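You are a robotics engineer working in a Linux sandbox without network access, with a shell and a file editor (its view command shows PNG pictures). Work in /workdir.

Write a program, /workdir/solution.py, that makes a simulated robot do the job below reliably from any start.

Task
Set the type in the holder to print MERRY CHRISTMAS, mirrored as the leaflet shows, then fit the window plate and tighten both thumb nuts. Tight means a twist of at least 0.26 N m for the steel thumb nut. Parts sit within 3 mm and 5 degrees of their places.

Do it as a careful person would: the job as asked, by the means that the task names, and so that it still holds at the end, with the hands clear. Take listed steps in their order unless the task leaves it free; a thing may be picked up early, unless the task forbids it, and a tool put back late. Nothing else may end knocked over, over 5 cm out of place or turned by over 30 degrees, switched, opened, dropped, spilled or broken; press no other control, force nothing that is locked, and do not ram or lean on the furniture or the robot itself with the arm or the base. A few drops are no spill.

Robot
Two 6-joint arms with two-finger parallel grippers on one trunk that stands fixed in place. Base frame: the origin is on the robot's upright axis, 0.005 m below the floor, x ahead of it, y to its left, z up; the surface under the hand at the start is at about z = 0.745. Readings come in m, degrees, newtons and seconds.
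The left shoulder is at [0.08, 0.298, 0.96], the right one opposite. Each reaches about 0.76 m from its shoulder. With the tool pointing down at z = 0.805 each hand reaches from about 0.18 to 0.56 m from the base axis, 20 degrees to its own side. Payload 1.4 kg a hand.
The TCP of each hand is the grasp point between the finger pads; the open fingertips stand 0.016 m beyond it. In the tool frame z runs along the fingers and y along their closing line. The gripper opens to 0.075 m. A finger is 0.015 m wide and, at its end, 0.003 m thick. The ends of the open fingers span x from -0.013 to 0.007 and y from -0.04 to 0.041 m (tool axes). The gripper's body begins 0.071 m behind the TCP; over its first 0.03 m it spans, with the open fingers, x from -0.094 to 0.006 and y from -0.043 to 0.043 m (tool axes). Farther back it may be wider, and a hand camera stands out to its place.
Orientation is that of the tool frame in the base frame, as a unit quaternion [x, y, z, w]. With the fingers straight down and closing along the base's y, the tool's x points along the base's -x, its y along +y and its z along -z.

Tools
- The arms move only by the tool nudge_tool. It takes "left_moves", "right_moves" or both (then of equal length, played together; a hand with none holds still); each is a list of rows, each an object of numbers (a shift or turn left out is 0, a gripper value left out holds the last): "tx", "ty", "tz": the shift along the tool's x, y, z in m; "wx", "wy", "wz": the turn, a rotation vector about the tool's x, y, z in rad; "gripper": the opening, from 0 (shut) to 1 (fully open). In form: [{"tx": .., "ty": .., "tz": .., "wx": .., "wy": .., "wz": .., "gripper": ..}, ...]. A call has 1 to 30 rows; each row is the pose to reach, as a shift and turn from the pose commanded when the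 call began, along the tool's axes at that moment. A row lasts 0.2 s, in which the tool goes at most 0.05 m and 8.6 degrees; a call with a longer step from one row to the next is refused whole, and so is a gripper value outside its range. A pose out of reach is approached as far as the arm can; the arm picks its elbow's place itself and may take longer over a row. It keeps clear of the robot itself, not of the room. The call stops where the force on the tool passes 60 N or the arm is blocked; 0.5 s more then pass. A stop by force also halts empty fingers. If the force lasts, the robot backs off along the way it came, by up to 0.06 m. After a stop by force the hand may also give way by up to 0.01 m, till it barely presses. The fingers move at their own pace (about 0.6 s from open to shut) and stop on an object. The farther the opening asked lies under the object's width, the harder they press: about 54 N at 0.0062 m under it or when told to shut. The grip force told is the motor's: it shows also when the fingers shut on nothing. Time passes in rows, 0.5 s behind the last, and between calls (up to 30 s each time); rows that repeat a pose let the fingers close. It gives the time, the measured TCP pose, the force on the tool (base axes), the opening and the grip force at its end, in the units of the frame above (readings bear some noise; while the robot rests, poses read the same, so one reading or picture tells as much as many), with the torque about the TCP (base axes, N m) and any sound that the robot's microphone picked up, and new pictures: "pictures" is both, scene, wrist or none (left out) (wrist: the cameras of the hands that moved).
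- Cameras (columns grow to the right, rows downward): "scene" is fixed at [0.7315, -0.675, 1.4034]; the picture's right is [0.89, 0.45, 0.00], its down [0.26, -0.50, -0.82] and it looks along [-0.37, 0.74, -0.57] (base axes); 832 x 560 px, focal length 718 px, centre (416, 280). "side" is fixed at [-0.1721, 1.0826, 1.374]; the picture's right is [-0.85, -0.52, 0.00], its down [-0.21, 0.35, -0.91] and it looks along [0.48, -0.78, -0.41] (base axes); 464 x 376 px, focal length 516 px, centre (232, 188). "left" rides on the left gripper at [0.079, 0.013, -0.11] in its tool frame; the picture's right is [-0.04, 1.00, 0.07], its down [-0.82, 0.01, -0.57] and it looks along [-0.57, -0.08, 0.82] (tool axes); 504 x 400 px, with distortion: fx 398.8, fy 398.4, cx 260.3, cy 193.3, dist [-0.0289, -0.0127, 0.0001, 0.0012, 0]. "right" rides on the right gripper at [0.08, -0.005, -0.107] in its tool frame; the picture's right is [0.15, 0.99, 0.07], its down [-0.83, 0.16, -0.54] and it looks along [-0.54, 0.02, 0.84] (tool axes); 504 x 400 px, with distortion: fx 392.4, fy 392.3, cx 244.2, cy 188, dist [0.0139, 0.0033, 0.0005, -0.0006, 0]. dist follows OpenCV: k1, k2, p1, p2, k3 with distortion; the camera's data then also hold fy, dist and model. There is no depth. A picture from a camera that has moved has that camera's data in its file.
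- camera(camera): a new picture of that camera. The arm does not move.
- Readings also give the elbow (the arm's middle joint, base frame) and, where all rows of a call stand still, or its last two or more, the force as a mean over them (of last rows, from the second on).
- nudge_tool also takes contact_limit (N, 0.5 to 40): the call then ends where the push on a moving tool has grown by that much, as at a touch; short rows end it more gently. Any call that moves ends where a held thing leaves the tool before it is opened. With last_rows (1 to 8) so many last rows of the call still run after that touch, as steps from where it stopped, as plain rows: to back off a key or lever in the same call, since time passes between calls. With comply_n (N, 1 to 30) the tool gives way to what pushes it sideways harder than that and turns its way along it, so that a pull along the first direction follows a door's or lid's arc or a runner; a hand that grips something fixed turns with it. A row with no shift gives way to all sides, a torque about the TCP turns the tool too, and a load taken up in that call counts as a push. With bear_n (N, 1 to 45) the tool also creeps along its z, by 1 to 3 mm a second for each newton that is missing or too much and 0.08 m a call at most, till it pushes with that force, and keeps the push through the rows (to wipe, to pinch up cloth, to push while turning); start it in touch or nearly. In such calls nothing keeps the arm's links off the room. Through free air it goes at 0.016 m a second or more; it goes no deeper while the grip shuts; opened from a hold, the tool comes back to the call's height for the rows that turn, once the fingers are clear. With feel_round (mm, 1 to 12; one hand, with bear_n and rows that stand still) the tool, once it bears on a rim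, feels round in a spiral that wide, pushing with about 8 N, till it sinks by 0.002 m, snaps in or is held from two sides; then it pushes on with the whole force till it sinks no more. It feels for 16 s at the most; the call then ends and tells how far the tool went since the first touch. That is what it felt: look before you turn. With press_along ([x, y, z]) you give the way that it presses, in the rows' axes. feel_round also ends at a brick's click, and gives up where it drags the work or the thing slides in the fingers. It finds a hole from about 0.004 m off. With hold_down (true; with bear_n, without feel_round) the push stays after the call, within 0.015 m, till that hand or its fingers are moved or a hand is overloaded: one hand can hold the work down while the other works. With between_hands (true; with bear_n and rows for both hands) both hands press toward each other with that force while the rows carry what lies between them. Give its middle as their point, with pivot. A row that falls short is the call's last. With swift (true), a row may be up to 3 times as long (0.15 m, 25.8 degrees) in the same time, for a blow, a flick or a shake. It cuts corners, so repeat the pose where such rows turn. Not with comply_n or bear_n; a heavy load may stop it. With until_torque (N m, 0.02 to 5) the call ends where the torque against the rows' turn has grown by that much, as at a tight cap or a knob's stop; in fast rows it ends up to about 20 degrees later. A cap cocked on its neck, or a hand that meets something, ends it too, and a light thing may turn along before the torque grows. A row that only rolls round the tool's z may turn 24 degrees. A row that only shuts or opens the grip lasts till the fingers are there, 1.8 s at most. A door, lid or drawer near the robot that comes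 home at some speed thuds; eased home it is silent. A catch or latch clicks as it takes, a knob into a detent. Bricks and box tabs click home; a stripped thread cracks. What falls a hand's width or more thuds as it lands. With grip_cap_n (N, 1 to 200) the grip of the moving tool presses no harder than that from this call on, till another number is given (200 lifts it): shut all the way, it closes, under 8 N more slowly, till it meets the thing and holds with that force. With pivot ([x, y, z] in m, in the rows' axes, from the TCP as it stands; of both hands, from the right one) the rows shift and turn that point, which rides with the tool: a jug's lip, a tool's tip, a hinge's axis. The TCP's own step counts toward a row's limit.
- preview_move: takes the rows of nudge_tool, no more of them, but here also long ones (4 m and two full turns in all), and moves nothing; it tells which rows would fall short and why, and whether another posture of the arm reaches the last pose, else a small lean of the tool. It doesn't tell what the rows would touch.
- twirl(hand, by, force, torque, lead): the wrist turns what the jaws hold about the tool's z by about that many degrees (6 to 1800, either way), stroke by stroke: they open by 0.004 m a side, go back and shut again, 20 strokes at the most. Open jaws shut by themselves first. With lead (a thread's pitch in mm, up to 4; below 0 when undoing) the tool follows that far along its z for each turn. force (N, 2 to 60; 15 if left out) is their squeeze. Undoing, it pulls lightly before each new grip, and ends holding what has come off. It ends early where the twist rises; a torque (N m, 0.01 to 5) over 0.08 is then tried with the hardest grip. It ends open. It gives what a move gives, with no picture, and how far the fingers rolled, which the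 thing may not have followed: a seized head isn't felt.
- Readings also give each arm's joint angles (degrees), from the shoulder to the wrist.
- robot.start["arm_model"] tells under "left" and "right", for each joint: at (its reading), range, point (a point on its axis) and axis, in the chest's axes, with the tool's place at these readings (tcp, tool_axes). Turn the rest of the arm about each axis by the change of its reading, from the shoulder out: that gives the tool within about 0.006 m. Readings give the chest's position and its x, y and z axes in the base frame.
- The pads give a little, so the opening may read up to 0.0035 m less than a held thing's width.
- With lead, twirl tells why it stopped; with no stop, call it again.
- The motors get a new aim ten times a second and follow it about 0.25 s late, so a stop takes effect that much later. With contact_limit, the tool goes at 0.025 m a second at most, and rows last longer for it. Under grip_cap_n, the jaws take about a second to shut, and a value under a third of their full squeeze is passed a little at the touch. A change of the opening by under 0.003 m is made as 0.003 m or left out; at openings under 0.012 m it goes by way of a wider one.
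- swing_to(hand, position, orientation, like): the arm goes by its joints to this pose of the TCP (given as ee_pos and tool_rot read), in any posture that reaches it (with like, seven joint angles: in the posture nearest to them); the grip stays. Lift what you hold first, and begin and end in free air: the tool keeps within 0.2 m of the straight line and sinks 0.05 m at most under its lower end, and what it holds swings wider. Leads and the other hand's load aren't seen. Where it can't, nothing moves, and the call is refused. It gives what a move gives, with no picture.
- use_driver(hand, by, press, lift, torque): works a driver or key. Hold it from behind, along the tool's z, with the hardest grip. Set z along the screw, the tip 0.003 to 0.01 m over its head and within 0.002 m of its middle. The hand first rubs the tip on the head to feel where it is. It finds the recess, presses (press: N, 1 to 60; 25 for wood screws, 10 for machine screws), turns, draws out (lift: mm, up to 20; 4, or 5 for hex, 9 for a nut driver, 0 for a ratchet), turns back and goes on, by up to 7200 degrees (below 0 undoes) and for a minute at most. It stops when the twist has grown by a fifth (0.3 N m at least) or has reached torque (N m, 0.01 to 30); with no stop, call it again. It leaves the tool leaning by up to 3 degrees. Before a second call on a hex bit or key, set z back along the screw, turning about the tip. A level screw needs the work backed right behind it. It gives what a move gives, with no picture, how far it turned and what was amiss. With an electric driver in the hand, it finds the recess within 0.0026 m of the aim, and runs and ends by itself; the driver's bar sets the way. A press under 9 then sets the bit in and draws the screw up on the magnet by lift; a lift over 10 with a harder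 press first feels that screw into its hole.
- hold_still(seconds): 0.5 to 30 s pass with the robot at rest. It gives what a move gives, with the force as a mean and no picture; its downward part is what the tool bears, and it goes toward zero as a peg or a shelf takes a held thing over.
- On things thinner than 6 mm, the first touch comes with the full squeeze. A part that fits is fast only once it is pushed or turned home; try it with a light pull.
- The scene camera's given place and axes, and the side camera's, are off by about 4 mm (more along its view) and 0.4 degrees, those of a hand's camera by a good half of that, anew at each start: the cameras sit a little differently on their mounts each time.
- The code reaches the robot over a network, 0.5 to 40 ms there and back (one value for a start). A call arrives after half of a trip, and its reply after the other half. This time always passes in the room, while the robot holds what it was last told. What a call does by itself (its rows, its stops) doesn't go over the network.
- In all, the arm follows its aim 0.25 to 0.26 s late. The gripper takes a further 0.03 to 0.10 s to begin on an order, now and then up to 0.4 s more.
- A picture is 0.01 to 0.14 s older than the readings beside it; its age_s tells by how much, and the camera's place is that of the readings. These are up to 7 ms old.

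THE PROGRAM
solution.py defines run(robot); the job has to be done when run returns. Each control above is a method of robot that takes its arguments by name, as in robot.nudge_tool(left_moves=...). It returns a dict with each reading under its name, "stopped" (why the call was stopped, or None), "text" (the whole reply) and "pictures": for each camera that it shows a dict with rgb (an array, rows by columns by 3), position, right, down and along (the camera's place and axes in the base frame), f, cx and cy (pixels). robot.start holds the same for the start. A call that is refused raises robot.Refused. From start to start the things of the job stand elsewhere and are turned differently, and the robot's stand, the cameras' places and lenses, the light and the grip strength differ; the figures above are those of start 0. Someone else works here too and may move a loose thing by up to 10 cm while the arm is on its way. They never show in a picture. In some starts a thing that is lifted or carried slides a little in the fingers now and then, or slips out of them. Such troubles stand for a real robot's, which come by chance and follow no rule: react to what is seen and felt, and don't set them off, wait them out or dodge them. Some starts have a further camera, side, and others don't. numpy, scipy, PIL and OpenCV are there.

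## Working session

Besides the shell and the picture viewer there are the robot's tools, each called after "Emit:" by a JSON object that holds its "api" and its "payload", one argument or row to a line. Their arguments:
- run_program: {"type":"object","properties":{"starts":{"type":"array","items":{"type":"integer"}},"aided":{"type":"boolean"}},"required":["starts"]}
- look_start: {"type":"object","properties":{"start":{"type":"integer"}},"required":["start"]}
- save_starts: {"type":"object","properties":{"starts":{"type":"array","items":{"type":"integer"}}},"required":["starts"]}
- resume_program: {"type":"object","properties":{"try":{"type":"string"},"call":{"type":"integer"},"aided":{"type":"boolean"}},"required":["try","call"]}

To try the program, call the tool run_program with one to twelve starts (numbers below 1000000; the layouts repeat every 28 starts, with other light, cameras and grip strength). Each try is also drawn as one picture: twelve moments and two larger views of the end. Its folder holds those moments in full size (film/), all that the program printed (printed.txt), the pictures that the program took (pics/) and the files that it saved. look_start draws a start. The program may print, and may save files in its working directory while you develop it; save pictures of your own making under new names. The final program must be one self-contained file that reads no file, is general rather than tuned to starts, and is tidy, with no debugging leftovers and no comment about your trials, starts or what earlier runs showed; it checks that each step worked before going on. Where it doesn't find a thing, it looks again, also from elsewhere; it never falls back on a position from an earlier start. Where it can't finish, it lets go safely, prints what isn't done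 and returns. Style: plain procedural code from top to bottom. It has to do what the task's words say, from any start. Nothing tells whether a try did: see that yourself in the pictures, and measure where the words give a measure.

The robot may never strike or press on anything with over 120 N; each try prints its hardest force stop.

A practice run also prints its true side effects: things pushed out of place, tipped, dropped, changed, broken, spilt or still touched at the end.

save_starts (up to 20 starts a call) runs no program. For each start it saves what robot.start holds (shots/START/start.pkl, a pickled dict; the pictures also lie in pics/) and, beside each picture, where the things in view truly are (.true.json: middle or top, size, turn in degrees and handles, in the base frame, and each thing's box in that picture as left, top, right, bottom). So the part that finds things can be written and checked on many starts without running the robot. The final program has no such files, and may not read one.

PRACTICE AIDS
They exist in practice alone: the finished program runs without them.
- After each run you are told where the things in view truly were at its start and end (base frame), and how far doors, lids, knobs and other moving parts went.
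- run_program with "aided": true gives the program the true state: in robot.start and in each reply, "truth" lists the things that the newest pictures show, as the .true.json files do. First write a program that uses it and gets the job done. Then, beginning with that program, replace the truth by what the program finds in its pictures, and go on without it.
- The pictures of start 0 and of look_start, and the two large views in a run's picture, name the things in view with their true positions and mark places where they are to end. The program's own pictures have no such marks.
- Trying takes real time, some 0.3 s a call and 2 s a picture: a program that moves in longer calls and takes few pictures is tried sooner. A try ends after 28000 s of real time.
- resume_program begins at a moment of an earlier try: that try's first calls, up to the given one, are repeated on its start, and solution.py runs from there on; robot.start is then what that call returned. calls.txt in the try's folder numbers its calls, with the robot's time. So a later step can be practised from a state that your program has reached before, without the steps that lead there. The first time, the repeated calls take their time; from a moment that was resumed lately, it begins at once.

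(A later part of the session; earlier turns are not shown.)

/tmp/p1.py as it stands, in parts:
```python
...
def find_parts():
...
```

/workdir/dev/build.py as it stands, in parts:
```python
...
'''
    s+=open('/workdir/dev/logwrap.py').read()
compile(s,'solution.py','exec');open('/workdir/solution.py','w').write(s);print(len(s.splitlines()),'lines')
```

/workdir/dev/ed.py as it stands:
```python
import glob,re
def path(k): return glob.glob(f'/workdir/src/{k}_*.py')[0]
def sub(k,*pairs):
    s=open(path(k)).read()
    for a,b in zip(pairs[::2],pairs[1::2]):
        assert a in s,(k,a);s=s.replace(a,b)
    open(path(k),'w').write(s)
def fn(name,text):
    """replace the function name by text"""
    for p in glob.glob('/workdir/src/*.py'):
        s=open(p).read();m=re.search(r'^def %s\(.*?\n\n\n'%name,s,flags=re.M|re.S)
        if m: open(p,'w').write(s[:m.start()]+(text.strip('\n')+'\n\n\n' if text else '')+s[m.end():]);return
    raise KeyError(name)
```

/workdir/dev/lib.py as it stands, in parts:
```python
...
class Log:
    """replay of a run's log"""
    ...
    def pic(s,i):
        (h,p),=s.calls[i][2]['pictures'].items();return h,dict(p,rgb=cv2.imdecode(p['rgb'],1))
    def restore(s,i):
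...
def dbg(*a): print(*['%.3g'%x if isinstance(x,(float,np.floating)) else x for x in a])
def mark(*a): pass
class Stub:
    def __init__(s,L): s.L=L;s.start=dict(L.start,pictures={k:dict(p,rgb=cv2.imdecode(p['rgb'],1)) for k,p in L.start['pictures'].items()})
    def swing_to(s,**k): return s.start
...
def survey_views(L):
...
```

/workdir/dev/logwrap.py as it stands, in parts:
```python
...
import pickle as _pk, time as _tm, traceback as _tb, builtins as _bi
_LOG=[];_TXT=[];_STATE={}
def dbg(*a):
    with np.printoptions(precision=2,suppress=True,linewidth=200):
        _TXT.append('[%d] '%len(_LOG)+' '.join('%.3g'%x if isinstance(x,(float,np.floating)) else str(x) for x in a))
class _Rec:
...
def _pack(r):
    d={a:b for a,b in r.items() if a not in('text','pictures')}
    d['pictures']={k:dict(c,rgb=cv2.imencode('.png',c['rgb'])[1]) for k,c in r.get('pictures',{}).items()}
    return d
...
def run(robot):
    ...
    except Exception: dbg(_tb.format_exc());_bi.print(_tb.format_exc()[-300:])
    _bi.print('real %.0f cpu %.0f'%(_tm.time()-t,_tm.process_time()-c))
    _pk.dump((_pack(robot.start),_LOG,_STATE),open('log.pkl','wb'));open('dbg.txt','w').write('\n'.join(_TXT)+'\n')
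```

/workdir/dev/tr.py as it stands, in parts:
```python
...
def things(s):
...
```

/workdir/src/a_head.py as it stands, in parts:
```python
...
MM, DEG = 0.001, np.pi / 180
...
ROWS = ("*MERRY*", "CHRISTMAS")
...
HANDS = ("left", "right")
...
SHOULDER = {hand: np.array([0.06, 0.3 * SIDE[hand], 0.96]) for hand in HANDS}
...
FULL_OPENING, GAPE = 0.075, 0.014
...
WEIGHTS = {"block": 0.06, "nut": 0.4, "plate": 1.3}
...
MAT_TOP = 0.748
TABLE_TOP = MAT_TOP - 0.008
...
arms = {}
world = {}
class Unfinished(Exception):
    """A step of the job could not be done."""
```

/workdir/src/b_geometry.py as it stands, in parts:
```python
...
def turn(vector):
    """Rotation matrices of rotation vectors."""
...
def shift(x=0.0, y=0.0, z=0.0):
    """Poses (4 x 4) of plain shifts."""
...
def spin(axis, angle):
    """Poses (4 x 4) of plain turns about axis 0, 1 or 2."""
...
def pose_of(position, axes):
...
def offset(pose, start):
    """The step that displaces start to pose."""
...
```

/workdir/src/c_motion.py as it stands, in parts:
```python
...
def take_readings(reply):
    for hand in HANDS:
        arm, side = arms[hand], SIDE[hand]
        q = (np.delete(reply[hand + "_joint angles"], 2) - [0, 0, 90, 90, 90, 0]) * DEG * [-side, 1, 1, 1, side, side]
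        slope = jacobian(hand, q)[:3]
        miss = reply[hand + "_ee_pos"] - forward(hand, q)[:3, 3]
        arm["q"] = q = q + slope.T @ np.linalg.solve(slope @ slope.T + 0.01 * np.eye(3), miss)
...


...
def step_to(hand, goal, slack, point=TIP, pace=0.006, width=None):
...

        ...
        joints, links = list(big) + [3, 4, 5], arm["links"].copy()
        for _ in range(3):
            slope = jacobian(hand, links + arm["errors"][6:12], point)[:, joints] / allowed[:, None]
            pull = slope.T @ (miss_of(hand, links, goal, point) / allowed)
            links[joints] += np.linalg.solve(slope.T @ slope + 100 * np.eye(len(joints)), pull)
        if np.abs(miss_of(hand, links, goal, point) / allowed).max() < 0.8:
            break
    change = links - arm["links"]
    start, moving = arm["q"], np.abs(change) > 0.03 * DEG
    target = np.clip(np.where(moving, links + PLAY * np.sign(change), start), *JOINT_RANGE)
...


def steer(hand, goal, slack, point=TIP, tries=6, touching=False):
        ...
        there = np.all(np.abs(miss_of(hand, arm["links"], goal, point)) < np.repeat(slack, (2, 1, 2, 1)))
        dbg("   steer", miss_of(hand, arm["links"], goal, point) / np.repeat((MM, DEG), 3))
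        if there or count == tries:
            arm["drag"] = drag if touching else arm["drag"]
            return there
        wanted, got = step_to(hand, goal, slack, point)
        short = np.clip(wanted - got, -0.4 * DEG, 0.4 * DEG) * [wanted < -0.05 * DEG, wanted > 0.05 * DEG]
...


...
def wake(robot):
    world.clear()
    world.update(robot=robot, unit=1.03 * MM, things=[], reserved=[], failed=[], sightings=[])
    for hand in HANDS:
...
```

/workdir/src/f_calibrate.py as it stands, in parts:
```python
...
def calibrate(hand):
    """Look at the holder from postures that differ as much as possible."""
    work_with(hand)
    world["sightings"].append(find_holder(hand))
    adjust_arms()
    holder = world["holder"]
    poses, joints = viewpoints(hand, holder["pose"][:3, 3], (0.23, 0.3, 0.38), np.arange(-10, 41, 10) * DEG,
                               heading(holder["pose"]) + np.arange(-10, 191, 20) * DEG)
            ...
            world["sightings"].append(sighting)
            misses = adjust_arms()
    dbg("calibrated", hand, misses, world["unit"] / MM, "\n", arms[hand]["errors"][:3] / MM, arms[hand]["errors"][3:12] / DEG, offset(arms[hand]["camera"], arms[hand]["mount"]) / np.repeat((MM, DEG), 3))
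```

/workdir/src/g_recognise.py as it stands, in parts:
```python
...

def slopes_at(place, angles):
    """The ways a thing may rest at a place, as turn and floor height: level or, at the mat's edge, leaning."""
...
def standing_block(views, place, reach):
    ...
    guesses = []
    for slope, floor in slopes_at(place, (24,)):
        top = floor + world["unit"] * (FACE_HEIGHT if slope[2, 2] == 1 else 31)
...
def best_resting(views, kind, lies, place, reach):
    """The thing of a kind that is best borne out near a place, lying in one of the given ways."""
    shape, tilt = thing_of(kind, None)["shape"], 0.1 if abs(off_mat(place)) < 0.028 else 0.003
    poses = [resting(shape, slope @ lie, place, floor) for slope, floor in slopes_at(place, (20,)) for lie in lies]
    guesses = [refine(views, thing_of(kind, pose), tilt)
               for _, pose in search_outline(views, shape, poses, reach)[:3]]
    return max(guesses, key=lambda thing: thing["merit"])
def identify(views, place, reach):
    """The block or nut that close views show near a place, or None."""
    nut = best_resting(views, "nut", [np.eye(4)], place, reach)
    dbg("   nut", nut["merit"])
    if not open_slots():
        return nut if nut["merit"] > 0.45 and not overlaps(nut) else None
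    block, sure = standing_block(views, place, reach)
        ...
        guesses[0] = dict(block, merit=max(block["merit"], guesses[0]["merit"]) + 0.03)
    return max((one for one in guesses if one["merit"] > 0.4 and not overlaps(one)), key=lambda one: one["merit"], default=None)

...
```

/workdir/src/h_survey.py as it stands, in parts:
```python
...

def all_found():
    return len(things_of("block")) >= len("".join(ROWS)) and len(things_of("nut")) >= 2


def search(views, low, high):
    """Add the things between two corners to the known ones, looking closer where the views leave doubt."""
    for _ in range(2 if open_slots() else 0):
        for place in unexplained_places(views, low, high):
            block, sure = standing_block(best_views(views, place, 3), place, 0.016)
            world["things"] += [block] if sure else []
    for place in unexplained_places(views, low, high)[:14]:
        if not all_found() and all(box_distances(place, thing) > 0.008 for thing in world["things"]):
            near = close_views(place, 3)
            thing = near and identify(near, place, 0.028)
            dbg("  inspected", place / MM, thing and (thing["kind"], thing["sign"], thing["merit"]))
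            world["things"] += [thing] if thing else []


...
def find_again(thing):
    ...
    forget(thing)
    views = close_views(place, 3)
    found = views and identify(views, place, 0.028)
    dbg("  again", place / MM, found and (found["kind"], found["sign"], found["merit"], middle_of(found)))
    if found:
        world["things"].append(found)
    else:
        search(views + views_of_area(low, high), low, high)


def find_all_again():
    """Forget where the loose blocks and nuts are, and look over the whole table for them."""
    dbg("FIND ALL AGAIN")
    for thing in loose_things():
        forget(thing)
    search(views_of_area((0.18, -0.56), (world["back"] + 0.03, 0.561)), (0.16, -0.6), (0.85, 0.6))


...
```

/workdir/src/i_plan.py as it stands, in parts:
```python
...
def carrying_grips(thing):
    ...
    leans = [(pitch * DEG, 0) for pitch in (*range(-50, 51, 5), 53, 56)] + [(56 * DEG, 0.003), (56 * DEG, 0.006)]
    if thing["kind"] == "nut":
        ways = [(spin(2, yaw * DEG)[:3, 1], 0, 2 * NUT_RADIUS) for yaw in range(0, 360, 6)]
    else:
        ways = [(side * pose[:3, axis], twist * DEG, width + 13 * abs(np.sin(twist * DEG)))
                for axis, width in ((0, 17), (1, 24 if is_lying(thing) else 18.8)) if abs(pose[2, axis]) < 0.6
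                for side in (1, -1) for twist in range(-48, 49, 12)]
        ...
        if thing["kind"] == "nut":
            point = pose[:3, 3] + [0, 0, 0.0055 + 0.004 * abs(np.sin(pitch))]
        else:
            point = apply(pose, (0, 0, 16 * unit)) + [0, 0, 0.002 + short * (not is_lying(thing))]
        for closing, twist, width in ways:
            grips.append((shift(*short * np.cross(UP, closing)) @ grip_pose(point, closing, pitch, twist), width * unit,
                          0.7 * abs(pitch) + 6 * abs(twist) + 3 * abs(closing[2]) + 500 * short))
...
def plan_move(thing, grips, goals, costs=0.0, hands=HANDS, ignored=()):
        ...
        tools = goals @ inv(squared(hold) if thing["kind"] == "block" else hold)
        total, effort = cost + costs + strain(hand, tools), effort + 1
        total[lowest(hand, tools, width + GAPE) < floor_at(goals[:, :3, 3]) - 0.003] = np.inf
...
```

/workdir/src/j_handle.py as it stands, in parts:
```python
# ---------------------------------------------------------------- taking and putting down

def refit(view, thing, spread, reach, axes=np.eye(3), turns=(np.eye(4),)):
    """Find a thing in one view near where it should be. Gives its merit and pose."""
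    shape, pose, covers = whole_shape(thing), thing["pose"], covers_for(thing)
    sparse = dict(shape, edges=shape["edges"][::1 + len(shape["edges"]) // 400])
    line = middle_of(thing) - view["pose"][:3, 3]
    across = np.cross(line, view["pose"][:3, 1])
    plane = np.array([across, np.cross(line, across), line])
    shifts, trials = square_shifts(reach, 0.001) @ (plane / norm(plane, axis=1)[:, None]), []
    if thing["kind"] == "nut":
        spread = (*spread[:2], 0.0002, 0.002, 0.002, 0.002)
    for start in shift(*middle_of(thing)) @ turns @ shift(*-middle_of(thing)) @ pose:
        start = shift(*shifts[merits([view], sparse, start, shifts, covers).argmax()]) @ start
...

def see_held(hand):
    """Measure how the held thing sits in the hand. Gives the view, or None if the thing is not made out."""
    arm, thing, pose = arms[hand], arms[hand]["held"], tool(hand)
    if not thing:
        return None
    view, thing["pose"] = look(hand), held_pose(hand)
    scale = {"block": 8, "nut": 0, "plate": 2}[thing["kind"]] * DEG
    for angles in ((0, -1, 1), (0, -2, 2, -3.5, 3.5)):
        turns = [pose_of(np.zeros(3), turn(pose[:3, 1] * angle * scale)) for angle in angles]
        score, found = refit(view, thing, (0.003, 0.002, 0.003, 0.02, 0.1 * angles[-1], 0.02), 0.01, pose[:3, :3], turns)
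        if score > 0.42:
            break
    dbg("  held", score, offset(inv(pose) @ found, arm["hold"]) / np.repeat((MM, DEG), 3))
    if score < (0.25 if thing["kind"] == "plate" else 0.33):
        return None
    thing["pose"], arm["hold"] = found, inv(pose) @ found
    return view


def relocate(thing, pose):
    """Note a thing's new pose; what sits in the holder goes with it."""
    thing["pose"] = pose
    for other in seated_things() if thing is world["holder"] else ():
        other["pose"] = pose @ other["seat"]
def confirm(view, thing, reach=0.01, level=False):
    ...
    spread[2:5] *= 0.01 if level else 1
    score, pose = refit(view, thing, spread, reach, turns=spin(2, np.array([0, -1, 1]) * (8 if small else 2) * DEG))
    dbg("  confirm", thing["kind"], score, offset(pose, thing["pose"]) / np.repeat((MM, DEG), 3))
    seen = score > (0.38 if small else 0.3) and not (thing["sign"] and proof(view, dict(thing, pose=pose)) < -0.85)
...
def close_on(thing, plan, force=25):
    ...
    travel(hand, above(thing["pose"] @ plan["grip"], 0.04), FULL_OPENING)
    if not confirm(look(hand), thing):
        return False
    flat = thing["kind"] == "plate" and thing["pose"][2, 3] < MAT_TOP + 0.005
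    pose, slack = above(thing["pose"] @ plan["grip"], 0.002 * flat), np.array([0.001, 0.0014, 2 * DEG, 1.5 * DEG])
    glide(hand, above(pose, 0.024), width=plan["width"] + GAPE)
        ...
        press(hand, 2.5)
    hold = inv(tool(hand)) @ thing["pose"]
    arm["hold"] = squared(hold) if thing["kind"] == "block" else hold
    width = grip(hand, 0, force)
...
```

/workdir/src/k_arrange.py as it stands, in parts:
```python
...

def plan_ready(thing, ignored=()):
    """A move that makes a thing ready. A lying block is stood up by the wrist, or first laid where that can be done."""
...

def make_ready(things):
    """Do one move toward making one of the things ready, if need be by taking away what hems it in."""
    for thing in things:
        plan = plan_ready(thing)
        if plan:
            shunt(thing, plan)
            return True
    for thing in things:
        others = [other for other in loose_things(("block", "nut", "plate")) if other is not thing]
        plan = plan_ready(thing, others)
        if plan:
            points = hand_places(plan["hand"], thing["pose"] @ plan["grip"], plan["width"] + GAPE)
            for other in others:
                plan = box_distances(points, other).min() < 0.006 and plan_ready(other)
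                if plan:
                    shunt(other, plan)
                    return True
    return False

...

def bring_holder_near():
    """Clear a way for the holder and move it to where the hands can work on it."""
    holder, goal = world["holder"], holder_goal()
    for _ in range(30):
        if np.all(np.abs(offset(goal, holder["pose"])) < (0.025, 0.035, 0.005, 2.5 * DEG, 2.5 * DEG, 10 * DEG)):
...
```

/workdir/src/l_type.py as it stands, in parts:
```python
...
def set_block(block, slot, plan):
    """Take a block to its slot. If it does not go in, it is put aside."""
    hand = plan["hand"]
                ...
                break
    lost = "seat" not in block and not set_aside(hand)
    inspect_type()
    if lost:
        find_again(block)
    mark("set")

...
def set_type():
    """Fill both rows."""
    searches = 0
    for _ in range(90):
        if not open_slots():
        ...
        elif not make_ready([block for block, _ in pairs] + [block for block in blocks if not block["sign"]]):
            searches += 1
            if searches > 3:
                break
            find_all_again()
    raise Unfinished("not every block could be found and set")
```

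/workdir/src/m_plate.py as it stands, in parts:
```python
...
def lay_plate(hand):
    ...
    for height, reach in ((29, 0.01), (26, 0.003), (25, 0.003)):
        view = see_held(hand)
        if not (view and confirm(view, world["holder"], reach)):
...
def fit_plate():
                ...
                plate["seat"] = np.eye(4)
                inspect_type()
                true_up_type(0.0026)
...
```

View /tmp/a.png

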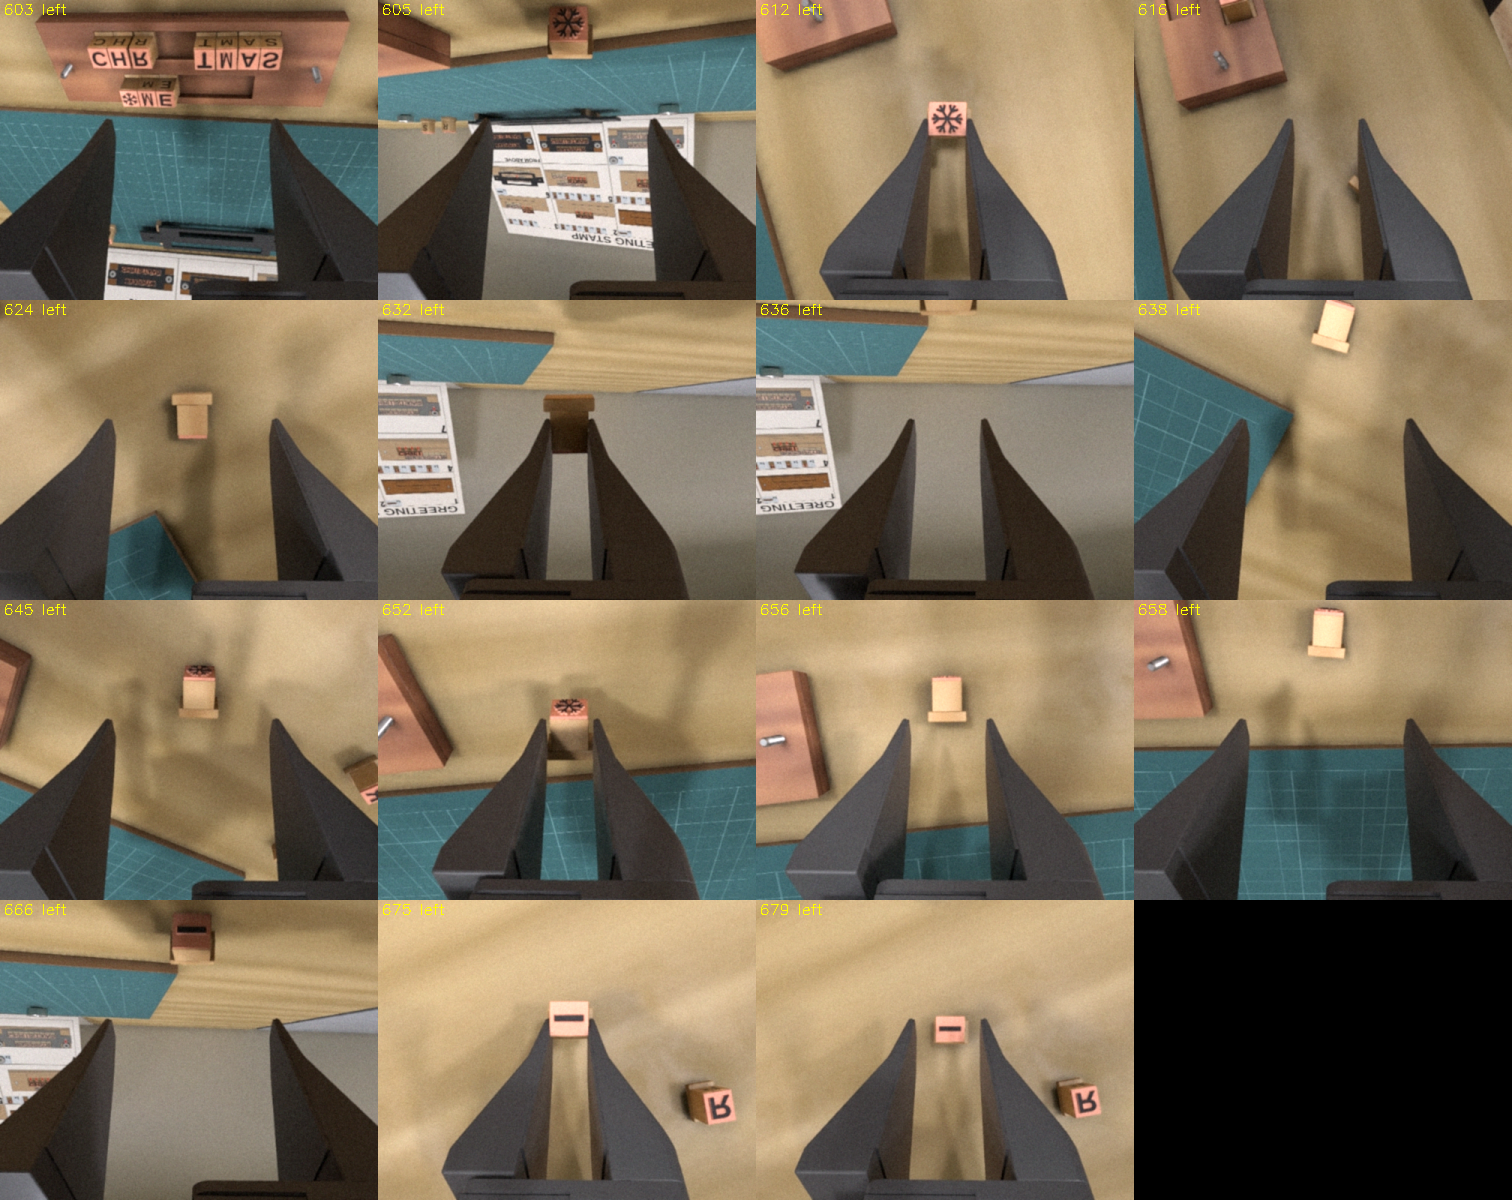

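```bash
cd /workdir && python - <<'E'
import sys;sys.path.insert(0,'dev')
from ed import *
# resting hypotheses
fn('slopes_at','''
def is_over_holder(place):
    return np.all(np.abs(apply(inv(world["holder"]["pose"]), place)[:2]) < np.array([132, 44]) * world["unit"])


def slopes_at(place):
    """The ways a thing may rest at a place, as turn and floor height: level or, at an edge, leaning."""
    def leaning(toward, angles, floor):
        return [(pose_of(np.zeros(3), turn(np.cross(UP, toward) * angle * DEG)), floor) for angle in angles]

    ways, holder = [(np.eye(4), floor_at(place))], world["holder"]["pose"]
    if abs(off_mat(place)) < 0.028 or leaflet_room(place) < 0.04:
        outward = (off_mat(place + MM * np.eye(3)) - off_mat(place)) / MM
        ways = [(np.eye(4), MAT_TOP)] + leaning(outward, (0, 22, 42), TABLE_TOP)
    if is_over_holder(place):
        ways += [(np.eye(4), holder[2, 3])] + leaning(holder[:3, 1], (0, 16, -16), holder[2, 3] - POCKET_DEPTH * world["unit"])
    return ways
''')
sub('g','slopes_at(place, (24,))','slopes_at(place)',
'''    shape, tilt = thing_of(kind, None)["shape"], 0.1 if abs(off_mat(place)) < 0.028 else 0.003
    poses = [resting(shape, slope @ lie, place, floor) for slope, floor in slopes_at(place, (20,)) for lie in lies]
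    guesses = [refine(views, thing_of(kind, pose), tilt)
               for _, pose in search_outline(views, shape, poses, reach)[:3]]''',
'''    shape, slopes = thing_of(kind, None)["shape"], slopes_at(place)
    poses = [resting(shape, slope @ lie, place, floor) for slope, floor in slopes for lie in lies]
    guesses = [refine(views, thing_of(kind, pose), 0.1 if len(slopes) > 1 else 0.003)
               for _, pose in search_outline(views, shape, poses, reach)[:2 + len(slopes)]]''',
'''    """The block or nut that close views show near a place, or None."""
''','''    """The block or nut that close views show near a place, or None. Where grips have failed, it has to show better."""
    least = 0.4 + 0.03 * min(sum(norm(failed[:2, 3] - place[:2]) < 0.04 for failed in world["failed"]), 4)
''','nut["merit"] > 0.45 and','nut["merit"] > least + 0.05 and','one["merit"] > 0.4 and not overlaps(one)), key=lambda one: one["merit"], default=None)','one["merit"] > least and not overlaps(one)),\n               key=lambda one: one["merit"], default=None)')
fn('all_found','''
def all_found():
    sure = [thing["kind"] for thing in world["things"] if "seat" in thing or thing.get("merit", 0) > 0.52]
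    return sure.count("block") >= len("".join(ROWS)) and sure.count("nut") >= 2


def look_closely(place):
    """Add the unknown block or nut at a place to the known things. Tells whether there is one."""
    views = close_views(place, 3)
    thing = views and identify(views, place, 0.028)
    dbg("  inspected", place / MM, thing and (thing["kind"], thing["sign"], thing["merit"], middle_of(thing) / MM, np.arccos(thing["pose"][2, 2].clip(-1, 1)) / DEG))
    world["things"] += [thing] if thing else []
    return bool(thing)
''')
sub('h','''            near = close_views(place, 3)
            thing = near and identify(near, place, 0.028)
            dbg("  inspected", place / MM, thing and (thing["kind"], thing["sign"], thing["merit"]))
            world["things"] += [thing] if thing else []
''','''            look_closely(place)
''','''    views = close_views(place, 3)
    found = views and identify(views, place, 0.028)
    dbg("  again", place / MM, found and (found["kind"], found["sign"], found["merit"], middle_of(found)))
    if found:
        world["things"].append(found)
    else:
        search(views + views_of_area(low, high), low, high)
''','''    dbg("  again")
    if not look_closely(place):
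        search(views_of_area(low, high), low, high)
''','''    dbg("FIND ALL AGAIN")
''','''    dbg("FIND ALL AGAIN")
    world["searches"] += 1
    if world["searches"] > 4:
        raise Unfinished("not every part could be found and reached")
''')
sub('c','failed=[], sightings=[])','failed=[], searches=0)')
sub('l','''    searches = 0
''','','''            searches += 1
            if searches > 3:
                break
''','','not every block could be found and set','not every block could be set',
'''        bring_holder_near()
        blocks =''','''        bring_holder_near()
        if make_ready([thing for thing in loose_things() if is_over_holder(middle_of(thing))]):
            continue
        blocks =''')
fn('inspect_type','''
def see_face(view, block):
    """Tell whether the view shows a set block's face near where it should be, and note where exactly."""
    holder, face = world["holder"]["pose"], dict(block["shape"], edges=top_edges(block))
    shifts = square_shifts(0.008, 0.0008) @ holder[:3, :3].T
    pose = shift(*shifts[merits([view], face, block["pose"], shifts).argmax()]) @ block["pose"]
    pose = fit([view], face, pose, (0.003, 0.003, 0.0001, 0.002, 0.002, 0.1), (2, 1.5), axes=holder[:3, :3])[0]
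    seen = proof(view, dict(block, pose=pose)) > (-0.85 if merit([view], face, pose) > 0.5 else 0.6)
    if seen:
        block.update(pose=pose, seat=inv(holder) @ pose)
    return seen and abs((block["seat"] - slot_seat(block["slot"]))[1, 3]) < 0.0022


def inspect_type():
    """Look how each set block sits. One that a closer look does not show in its pocket either counts as loose again."""
    view = see_holder()
    for block in [block for block in set_blocks().values() if not see_face(view, block)]:
        dbg("DOUBT", block["slot"])
        views = close_views(middle_of(block), 3)
        if not any(confirm(near, world["holder"]) and see_face(near, block) for near in views) and not plate_is_laid():
            dbg("UNSEATED", block["slot"], (block["seat"] - slot_seat(block["slot"]))[:3, 3] / MM)
            del block["seat"]
            find_again(block)
    dbg("  type", *["%s %.1f %.1f %.0f;" % (b["sign"], off_slot(b) / MM, (b["seat"] - slot_seat(s))[1, 3] / MM, wrap(heading(b["seat"]), np.pi) / DEG) for s, b in sorted(set_blocks().items())])
''')
sub('l','''    lost = "seat" not in block and not set_aside(hand)
    inspect_type()
    if lost:
        find_again(block)
''','''    refused, lost = bool(arms[hand]["held"]), "seat" not in block and not set_aside(hand)
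    inspect_type()
    if lost:
        find_again(block)
    if refused:
        look_closely((world["holder"]["pose"] @ slot_seat(slot))[:3, 3] + 0.012 * UP)
''','If it does not go in, it is put aside."""','If it does not go in, it is put aside and the slot is looked into."""')
# confirm / see_held
sub('j','''    shifts, trials = square_shifts(reach, 0.001) @ (plane / norm(plane, axis=1)[:, None]), []
    if thing["kind"] == "nut":
        spread = (*spread[:2], 0.0002, 0.002, 0.002, 0.002)
''','''    shifts, trials = square_shifts(reach, 0.001) @ sight_axes(view, thing).T, []
''','''    line = middle_of(thing) - view["pose"][:3, 3]
    across = np.cross(line, view["pose"][:3, 1])
    plane = np.array([across, np.cross(line, across), line])
''','','def refit(','''def sight_axes(view, thing):
    """Axes whose z runs from the camera to a thing."""
    line = middle_of(thing) - view["pose"][:3, 3]
    across = np.cross(line, view["pose"][:3, 1])
    axes = np.c_[across, np.cross(line, across), line]
    return axes / norm(axes, axis=0)


def refit(''')
fn('see_held','''
def see_held(hand):
    """Measure how the held thing sits in the hand. Gives the view, or None if the thing is not made out.

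    It counts as having turned between the pads only if that fits clearly better."""
    arm, thing, pose = arms[hand], arms[hand]["held"], tool(hand)
    if not thing:
        return None
    view, thing["pose"] = look(hand), held_pose(hand)
    nut, step = thing["kind"] == "nut", (8 if thing["kind"] == "block" else 2) * DEG
    score, found = refit(view, thing, NUT_SPREAD if nut else (0.003, 0.002, 0.003, 0.02, 0.03, 0.02), 0.01, pose[:3, :3])
    for steps in () if nut else ((0, -1, 1), (-2, 2, -3.5, 3.5)):
        turns = [pose_of(np.zeros(3), turn(pose[:3, 1] * count * step)) for count in steps]
        turned = refit(view, thing, (0.003, 0.002, 0.003, 0.02, 0.1 * steps[-1], 0.02), 0.01, pose[:3, :3], turns)
        score, found = turned if turned[0] > score + 0.05 else (score, found)
        if score > 0.42:
            break
    dbg("  held", score, offset(inv(pose) @ found, arm["hold"]) / np.repeat((MM, DEG), 3))
    if score < (0.25 if thing["kind"] == "plate" else 0.33):
        return None
    thing["pose"], arm["hold"] = found, inv(pose) @ found
    return view
''')
sub('j','''    score, pose = refit(view, thing, spread, reach, turns=spin(2, np.array([0, -1, 1]) * (8 if small else 2) * DEG))
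''','''    if thing["kind"] == "nut":
        score, pose = refit(view, thing, NUT_SPREAD, reach, sight_axes(view, thing))
    else:
        score, pose = refit(view, thing, spread, reach, turns=spin(2, np.array([0, -1, 1]) * (8 if small else 2) * DEG))
''','''    if not confirm(look(hand), thing):
        return False
    flat''','''    if not confirm(look(hand), thing):
        world["failed"].append(thing["pose"] @ plan["grip"])
        return False
    flat''','''    hold = inv(tool(hand)) @ thing["pose"]
''','''    dbg("  before closing", arm["q"] / DEG, thing["kind"] in ("nut", "block") and pose[2, 2] > -0.85 and (lambda r: (r[0], offset(r[1], thing["pose"])[:3] / MM))((lambda v: refit(v, thing, NUT_SPREAD, 0.008, sight_axes(v, thing)))(look(hand))))
    hold = inv(tool(hand)) @ thing["pose"]
''','# ---------------------------------------------------------------- taking and putting down\n\n','''# ---------------------------------------------------------------- taking and putting down

# One picture of a nut tells neither how far away it is nor how it is turned.
NUT_SPREAD = (0.003, 0.003, 0.0002, 0.002, 0.002, 0.002)


''')
# grips
sub('i','''            point = pose[:3, 3] + [0, 0, 0.0055 + 0.004 * abs(np.sin(pitch))]
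        else:
            point = apply(pose, (0, 0, 16 * unit)) + [0, 0, 0.002 + short * (not is_lying(thing))]
''','''            point, back = apply(pose, (0, 0, 0.0055 + 0.004 * abs(np.sin(pitch)))), short - 0.003 * np.sin(pitch)
        else:
            point, back = apply(pose, (0, 0, 16 * unit)) + [0, 0, 0.002 + short * (not is_lying(thing))], short
''','shift(*short * np.cross','shift(*back * np.cross',
'''total, effort = cost + costs + strain(hand, tools), effort + 1''','''total, effort = cost + costs + strain(hand, tools) + 4 * np.maximum(tools[:, 2, 2] + 0.72, 0), effort + 1''')
fn('plan_ready','''
def laid_flat(block):
    """The attitude of a block on the side that it leans to."""
    sides = [spin(1, 90 * DEG), spin(1, -90 * DEG), spin(0, 98 * DEG), spin(0, -98 * DEG)]
    return max(sides, key=lambda side: side[2, :3] @ block["pose"][2, :3])


def plan_ready(thing, ignored=()):
    """A move that makes a thing ready. What lies or leans is stood up by the wrist, or first laid where that can be done."""
    if thing["kind"] == "plate":
        grips = bar_grips(thing) + corner_grips(thing)
        return plan_move(thing, grips, *ready_poses(thing), ignored=[*ignored, *beneath_plate()])
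    grips, (goals, costs), upright = carrying_grips(thing), ready_poses(thing), thing["pose"][2, 2]
    if thing["kind"] == "nut" or not is_lying(thing):
        attitude = laid_flat(thing) if thing["kind"] == "block" and upright < 0.87 else thing["pose"]
        others, dearer = spot_poses(thing, attitude)
        return plan_move(thing, grips, np.vstack([goals, others]), np.r_[costs, dearer + 4], ignored=ignored)
    alignment = np.array([-pose[:3, 2] @ thing["pose"][:3, 2] for pose, _, _ in grips])
    axis, corners = np.abs(thing["pose"][2, :2]).argmin(), thing["shape"]["corners"]
    angles = np.array([0, 1, -1, 2, -2]) * (11, 8)[axis] * DEG
    tilts = [above(tilt, -apply(tilt, corners)[:, 2].min()) for tilt in spin(axis, angles)]
    plan = plan_move(thing, [one for one, along in zip(grips, alignment) if along > 0.4 and one[2] < 2.5],
                     np.vstack([goals @ tilt for tilt in tilts]), (costs + 3 * np.abs(angles)[:, None]).ravel(),
                     ignored=ignored)
    steep = min((one for one, along in zip(grips, alignment) if along > 0.62), key=lambda one: one[2], default=grips[0])
    goals, costs = handy_poses(thing, laid_flat(thing), [(hand, steep) for hand in HANDS])
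    return plan or plan_move(thing, grips, goals, costs, ignored=ignored)
'''.replace('upright = carry','level = carry').replace('and upright <','and level <'))
fn('make_ready','''
def make_ready(things):
    """Do one move toward making one of the things ready, if need be by taking away what hems it in."""
    for thing in things:
        plan = plan_ready(thing)
        cost, others = plan["cost"] if plan else np.inf, [one for one in loose_things(WEIGHTS) if one is not thing]
        freer = cost > 2 and plan_ready(thing, others)
        if freer and freer["cost"] < cost - 1.5:
            points = hand_places(freer["hand"], thing["pose"] @ freer["grip"], freer["width"] + GAPE)
            for other in others:
                move = box_distances(points, other).min() < 0.006 and plan_ready(other)
                if move and move["cost"] < cost:
                    thing, plan, cost = other, move, move["cost"]
        if plan:
            shunt(thing, plan)
            return True
    return False
'''.replace('loose_things(WEIGHTS)','loose_things() + loose_things(["plate"])').replace('cost, others = plan["cost"] if plan else np.inf, [one','cost = plan["cost"] if plan else np.inf\n        others = [one'))
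sub('f','''            misses = adjust_arms()
''','''            misses = adjust_arms()
''','''    world["sightings"].append(find_holder(hand))
    adjust_arms()
    holder = world["holder"]
''','''    world["sightings"].append(find_holder(hand))
    misses, holder = adjust_arms(), world["holder"]
''','differ as much as possible."""','differ as much as possible. Tells whether the sightings agree."""',
'''np.repeat((MM, DEG), 3))


''','''np.repeat((MM, DEG), 3))
    return sum(miss < 8 for miss, sighting in zip(misses, world["sightings"]) if sighting["hand"] == hand) > 6


''')
sub('o','''    for hand in HANDS:
        calibrate(hand)
    survey()
    dbg("FOUND", "".join(t["sign"] or "?" for t in things_of("block")), len(things_of("nut")), world["plate"]["merit"])
''','''    for _ in range(3):
        world["sightings"] = []
        if all(calibrate(hand) for hand in HANDS):
            survey()
            dbg("FOUND", "".join(t["sign"] or "?" for t in things_of("block")), len(things_of("nut")), world["plate"]["merit"])
            return
    raise Unfinished("the arms could not be calibrated")
''')
E
python - <<'E'
s=open('/workdir/dev/logwrap.py').read()
s=s.replace("_LOG=[];_TXT=[];_STATE={}","_LOG=[];_STATE={};_TXT=open('dbg.txt','w',buffering=1);_PF=open('pics.bin','wb')\ndef _put(b):\n    o=_PF.tell();_PF.write(b.tobytes());return (o,len(b))")
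s=s.replace("_TXT.append('[%d] '","_TXT.write('[%d] '").replace("else str(x) for x in a))","else str(x) for x in a)+'\\n')")
s=s.replace("rgb=cv2.imencode('.png',c['rgb'])[1]","rgb=_put(cv2.imencode('.png',c['rgb'])[1])").replace("if a not in('text','pictures')}","if a not in('text','pictures','truth')}")
s=s.replace(";open('dbg.txt','w').write('\\n'.join(_TXT)+'\\n')",";_PF.close()").replace("'real %.0f cpu %.0f'%(_tm.time()-t,_tm.process_time()-c)","'real %.0f cpu %.0f MB %d'%(_tm.time()-t,_tm.process_time()-c,__import__('resource').getrusage(0).ru_maxrss/1024)")
open('/workdir/dev/logwrap.py','w').write(s)
s=open('/workdir/dev/lib.py').read()
s=s.replace("return h,dict(p,rgb=cv2.imdecode(p['rgb'],1))","return h,dict(p,rgb=s.dec(p['rgb']))\n    def dec(s,b): return cv2.imdecode(np.fromfile(f'/workdir/runs/{s.run}/pics.bin',np.uint8,b[1],offset=b[0]) if isinstance(b,tuple) else b,1)").replace("k:dict(p,rgb=cv2.imdecode(p['rgb'],1))","k:dict(p,rgb=L.dec(p['rgb']))")
open('/workdir/dev/lib.py','w').write(s)
E
cat > dev/r3.py <<'E'
def run(robot):
    wake(robot);find_parts();mark('found')
    rad=lambda t:min(norm((middle_of(t)-SHOULDER[h])[:2]) for h in HANDS)
    hard=lambda:sorted([t for t in loose_things() if rad(t)>0.6 or rad(t)<0.2 or middle_of(t)[0]<0.215 or 0.3<t['pose'][2,2]<0.99 or t['pose'][2,2]<0.3 and rad(t)>0.5],key=lambda t:-rad(t))
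    say=lambda:' '.join('%s r%.0f t%.0f;'%(t['sign'] or t['kind'],rad(t)/MM,np.arccos(min(t['pose'][2,2],1))/DEG) for t in hard())
    print(len(things_of('block')),len(things_of('nut')),say());n=0
    while hard() and n<10 and make_ready(hard()): n+=1
    print(n,'moves, left:',say(),len(things_of('block')),len(things_of('nut')))
    if rad(world['plate'])>0.6: print('plate',make_ready([world['plate']]),round(rad(world['plate']),2))
E
python dev/build.py final && python dev/names.py; python dev/build.py dev/r3.py; cd dev; cat > t2.py <<'E'
from lib import *
L=Log('029_start14');V=survey_views(L);find_mat(V);world['things']=world['things'][:3]
def close_views(*a): return []
import lib;lib.close_views=close_views
t=time.time();search(V,(0.16,-0.56),(0.85,0.56));print(time.time()-t,[(t['sign'],round(float(t['merit']),2)) for t in things_of('block')])
t=time.time();g=identify(list(views(L,127,133)),np.array([.692,.02,.76]),0.028);print(time.time()-t,g['merit'],g['sign'],g['pose'][:3]);world['things'].append(g)
lib.shunt=lambda t,p:print(t['kind'],p['cost'],p['goal'][:3])
t=time.time();make_ready([g]);print(time.time()-t)
forget(world['plate']);make_ready([g])
L=Log('029_start3');V=survey_views(L);find_mat(V);lf=world['leaflet'];L.restore(217);world['leaflet']=lf;world['things']=[t for t in world['things'] if t['kind']!='block']
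g=identify(list(views(L,243,249)),np.array([.458,-.051,.76]),0.028);print(g['merit'],g['sign'],(inv(world['holder']['pose'])@g['pose'])[:3])
import resource;print(resource.getrusage(0).ru_maxrss/1024)
E
python t2.py
```

```text
2451 lines
unused globals: ['run']
long lines: 0
2537 lines
  busy [0.56 0.56 0.51 0.48 0.44 0.44 0.44 0.44 0.43 0.42 0.42 0.41 0.4  0.39 0.33 0.32 0.29 0.24 0.13 0.13 0.11]
   standing 1.48 ('A', np.float64(0.55))
   standing 1.52 ('R', np.float64(0.54))
   standing 1.62 ('S', np.float64(0.71))
   standing 1.64 ('T', np.float64(0.72))
   standing 1.51 ('*', np.float64(0.57))
   standing 1.63 ('R', np.float64(0.69))
   standing 1.58 ('C', np.float64(0.69))
   standing 1.57 ('E', np.float64(0.67))
   standing 1.53 ('R', np.float64(0.55))
   standing 1.41 ('*', np.float64(0.5))
   standing 1.45 ('M', np.float64(0.53))
   standing 1.55 ('I', np.float64(0.62))
   standing 1.56 ('H', np.float64(0.63))
   standing 1.59 ('Y', np.float64(0.62))
   standing 1.16 ('I', np.float64(0.3))
   standing 0 None
   standing 0 None
   standing 0.987 ('I', np.float64(0.23))
   standing 0 None
   standing 0 None
   standing 0 None
  busy [0.42 0.33 0.29 0.27 0.24 0.13 0.13 0.11]
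   standing 1.41 ('*', np.float64(0.5))
   standing 1.16 ('I', np.float64(0.3))
   standing 0 None
   standing 0 None
   standing 0.987 ('I', np.float64(0.23))
   standing 0 None
   standing 0 None
   standing 0 None
  busy [0.42 0.33 0.29 0.27 0.24 0.13 0.13 0.11]
  inspected [516. 360. 760.] []
  inspected [ 436. -264.  760.] []
  inspected [540. -84. 760.] []
  inspected [492. 308. 760.] []
  inspected [692.  24. 760.] []
  inspected [ 692. -220.  760.] []
  inspected [ 396. -244.  760.] []
  inspected [644. 432. 760.] []
2.4518840312957764 [('A', 0.55), ('R', 0.54), ('S', 0.71), ('T', 0.72), ('*', 0.57), ('R', 0.69), ('C', 0.69), ('E', 0.67), ('R', 0.55), ('M', 0.53), ('I', 0.62), ('H', 0.63), ('Y', 0.62)]
   nut 0.372
   standing 1.15 ('I', np.float64(0.3))
   lying [0.56 0.43 0.42]
0.9047393798828125 0.555224552154541 None [[ 0.72 -0.11  0.69  0.7 ]
 [ 0.11  0.99  0.04  0.01]
 [-0.69  0.05  0.73  0.75]]
block 10.97342285033399 [[ 0.    0.    1.    0.31]
 [ 0.    1.    0.   -0.3 ]
 [-1.    0.    0.    0.75]]
0.3033134937286377
block 10.97342285033399 [[ 0.    0.    1.    0.31]
 [ 0.    1.    0.   -0.3 ]
 [-1.    0.    0.    0.75]]
   nut 0.472
   standing 1.62 ('*', np.float64(0.66))
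0.660211674815392 * [[-1.    0.01  0.    0.05]
 [-0.01 -1.   -0.    0.02]
 [ 0.   -0.    1.   -0.01]]
860.984375
```

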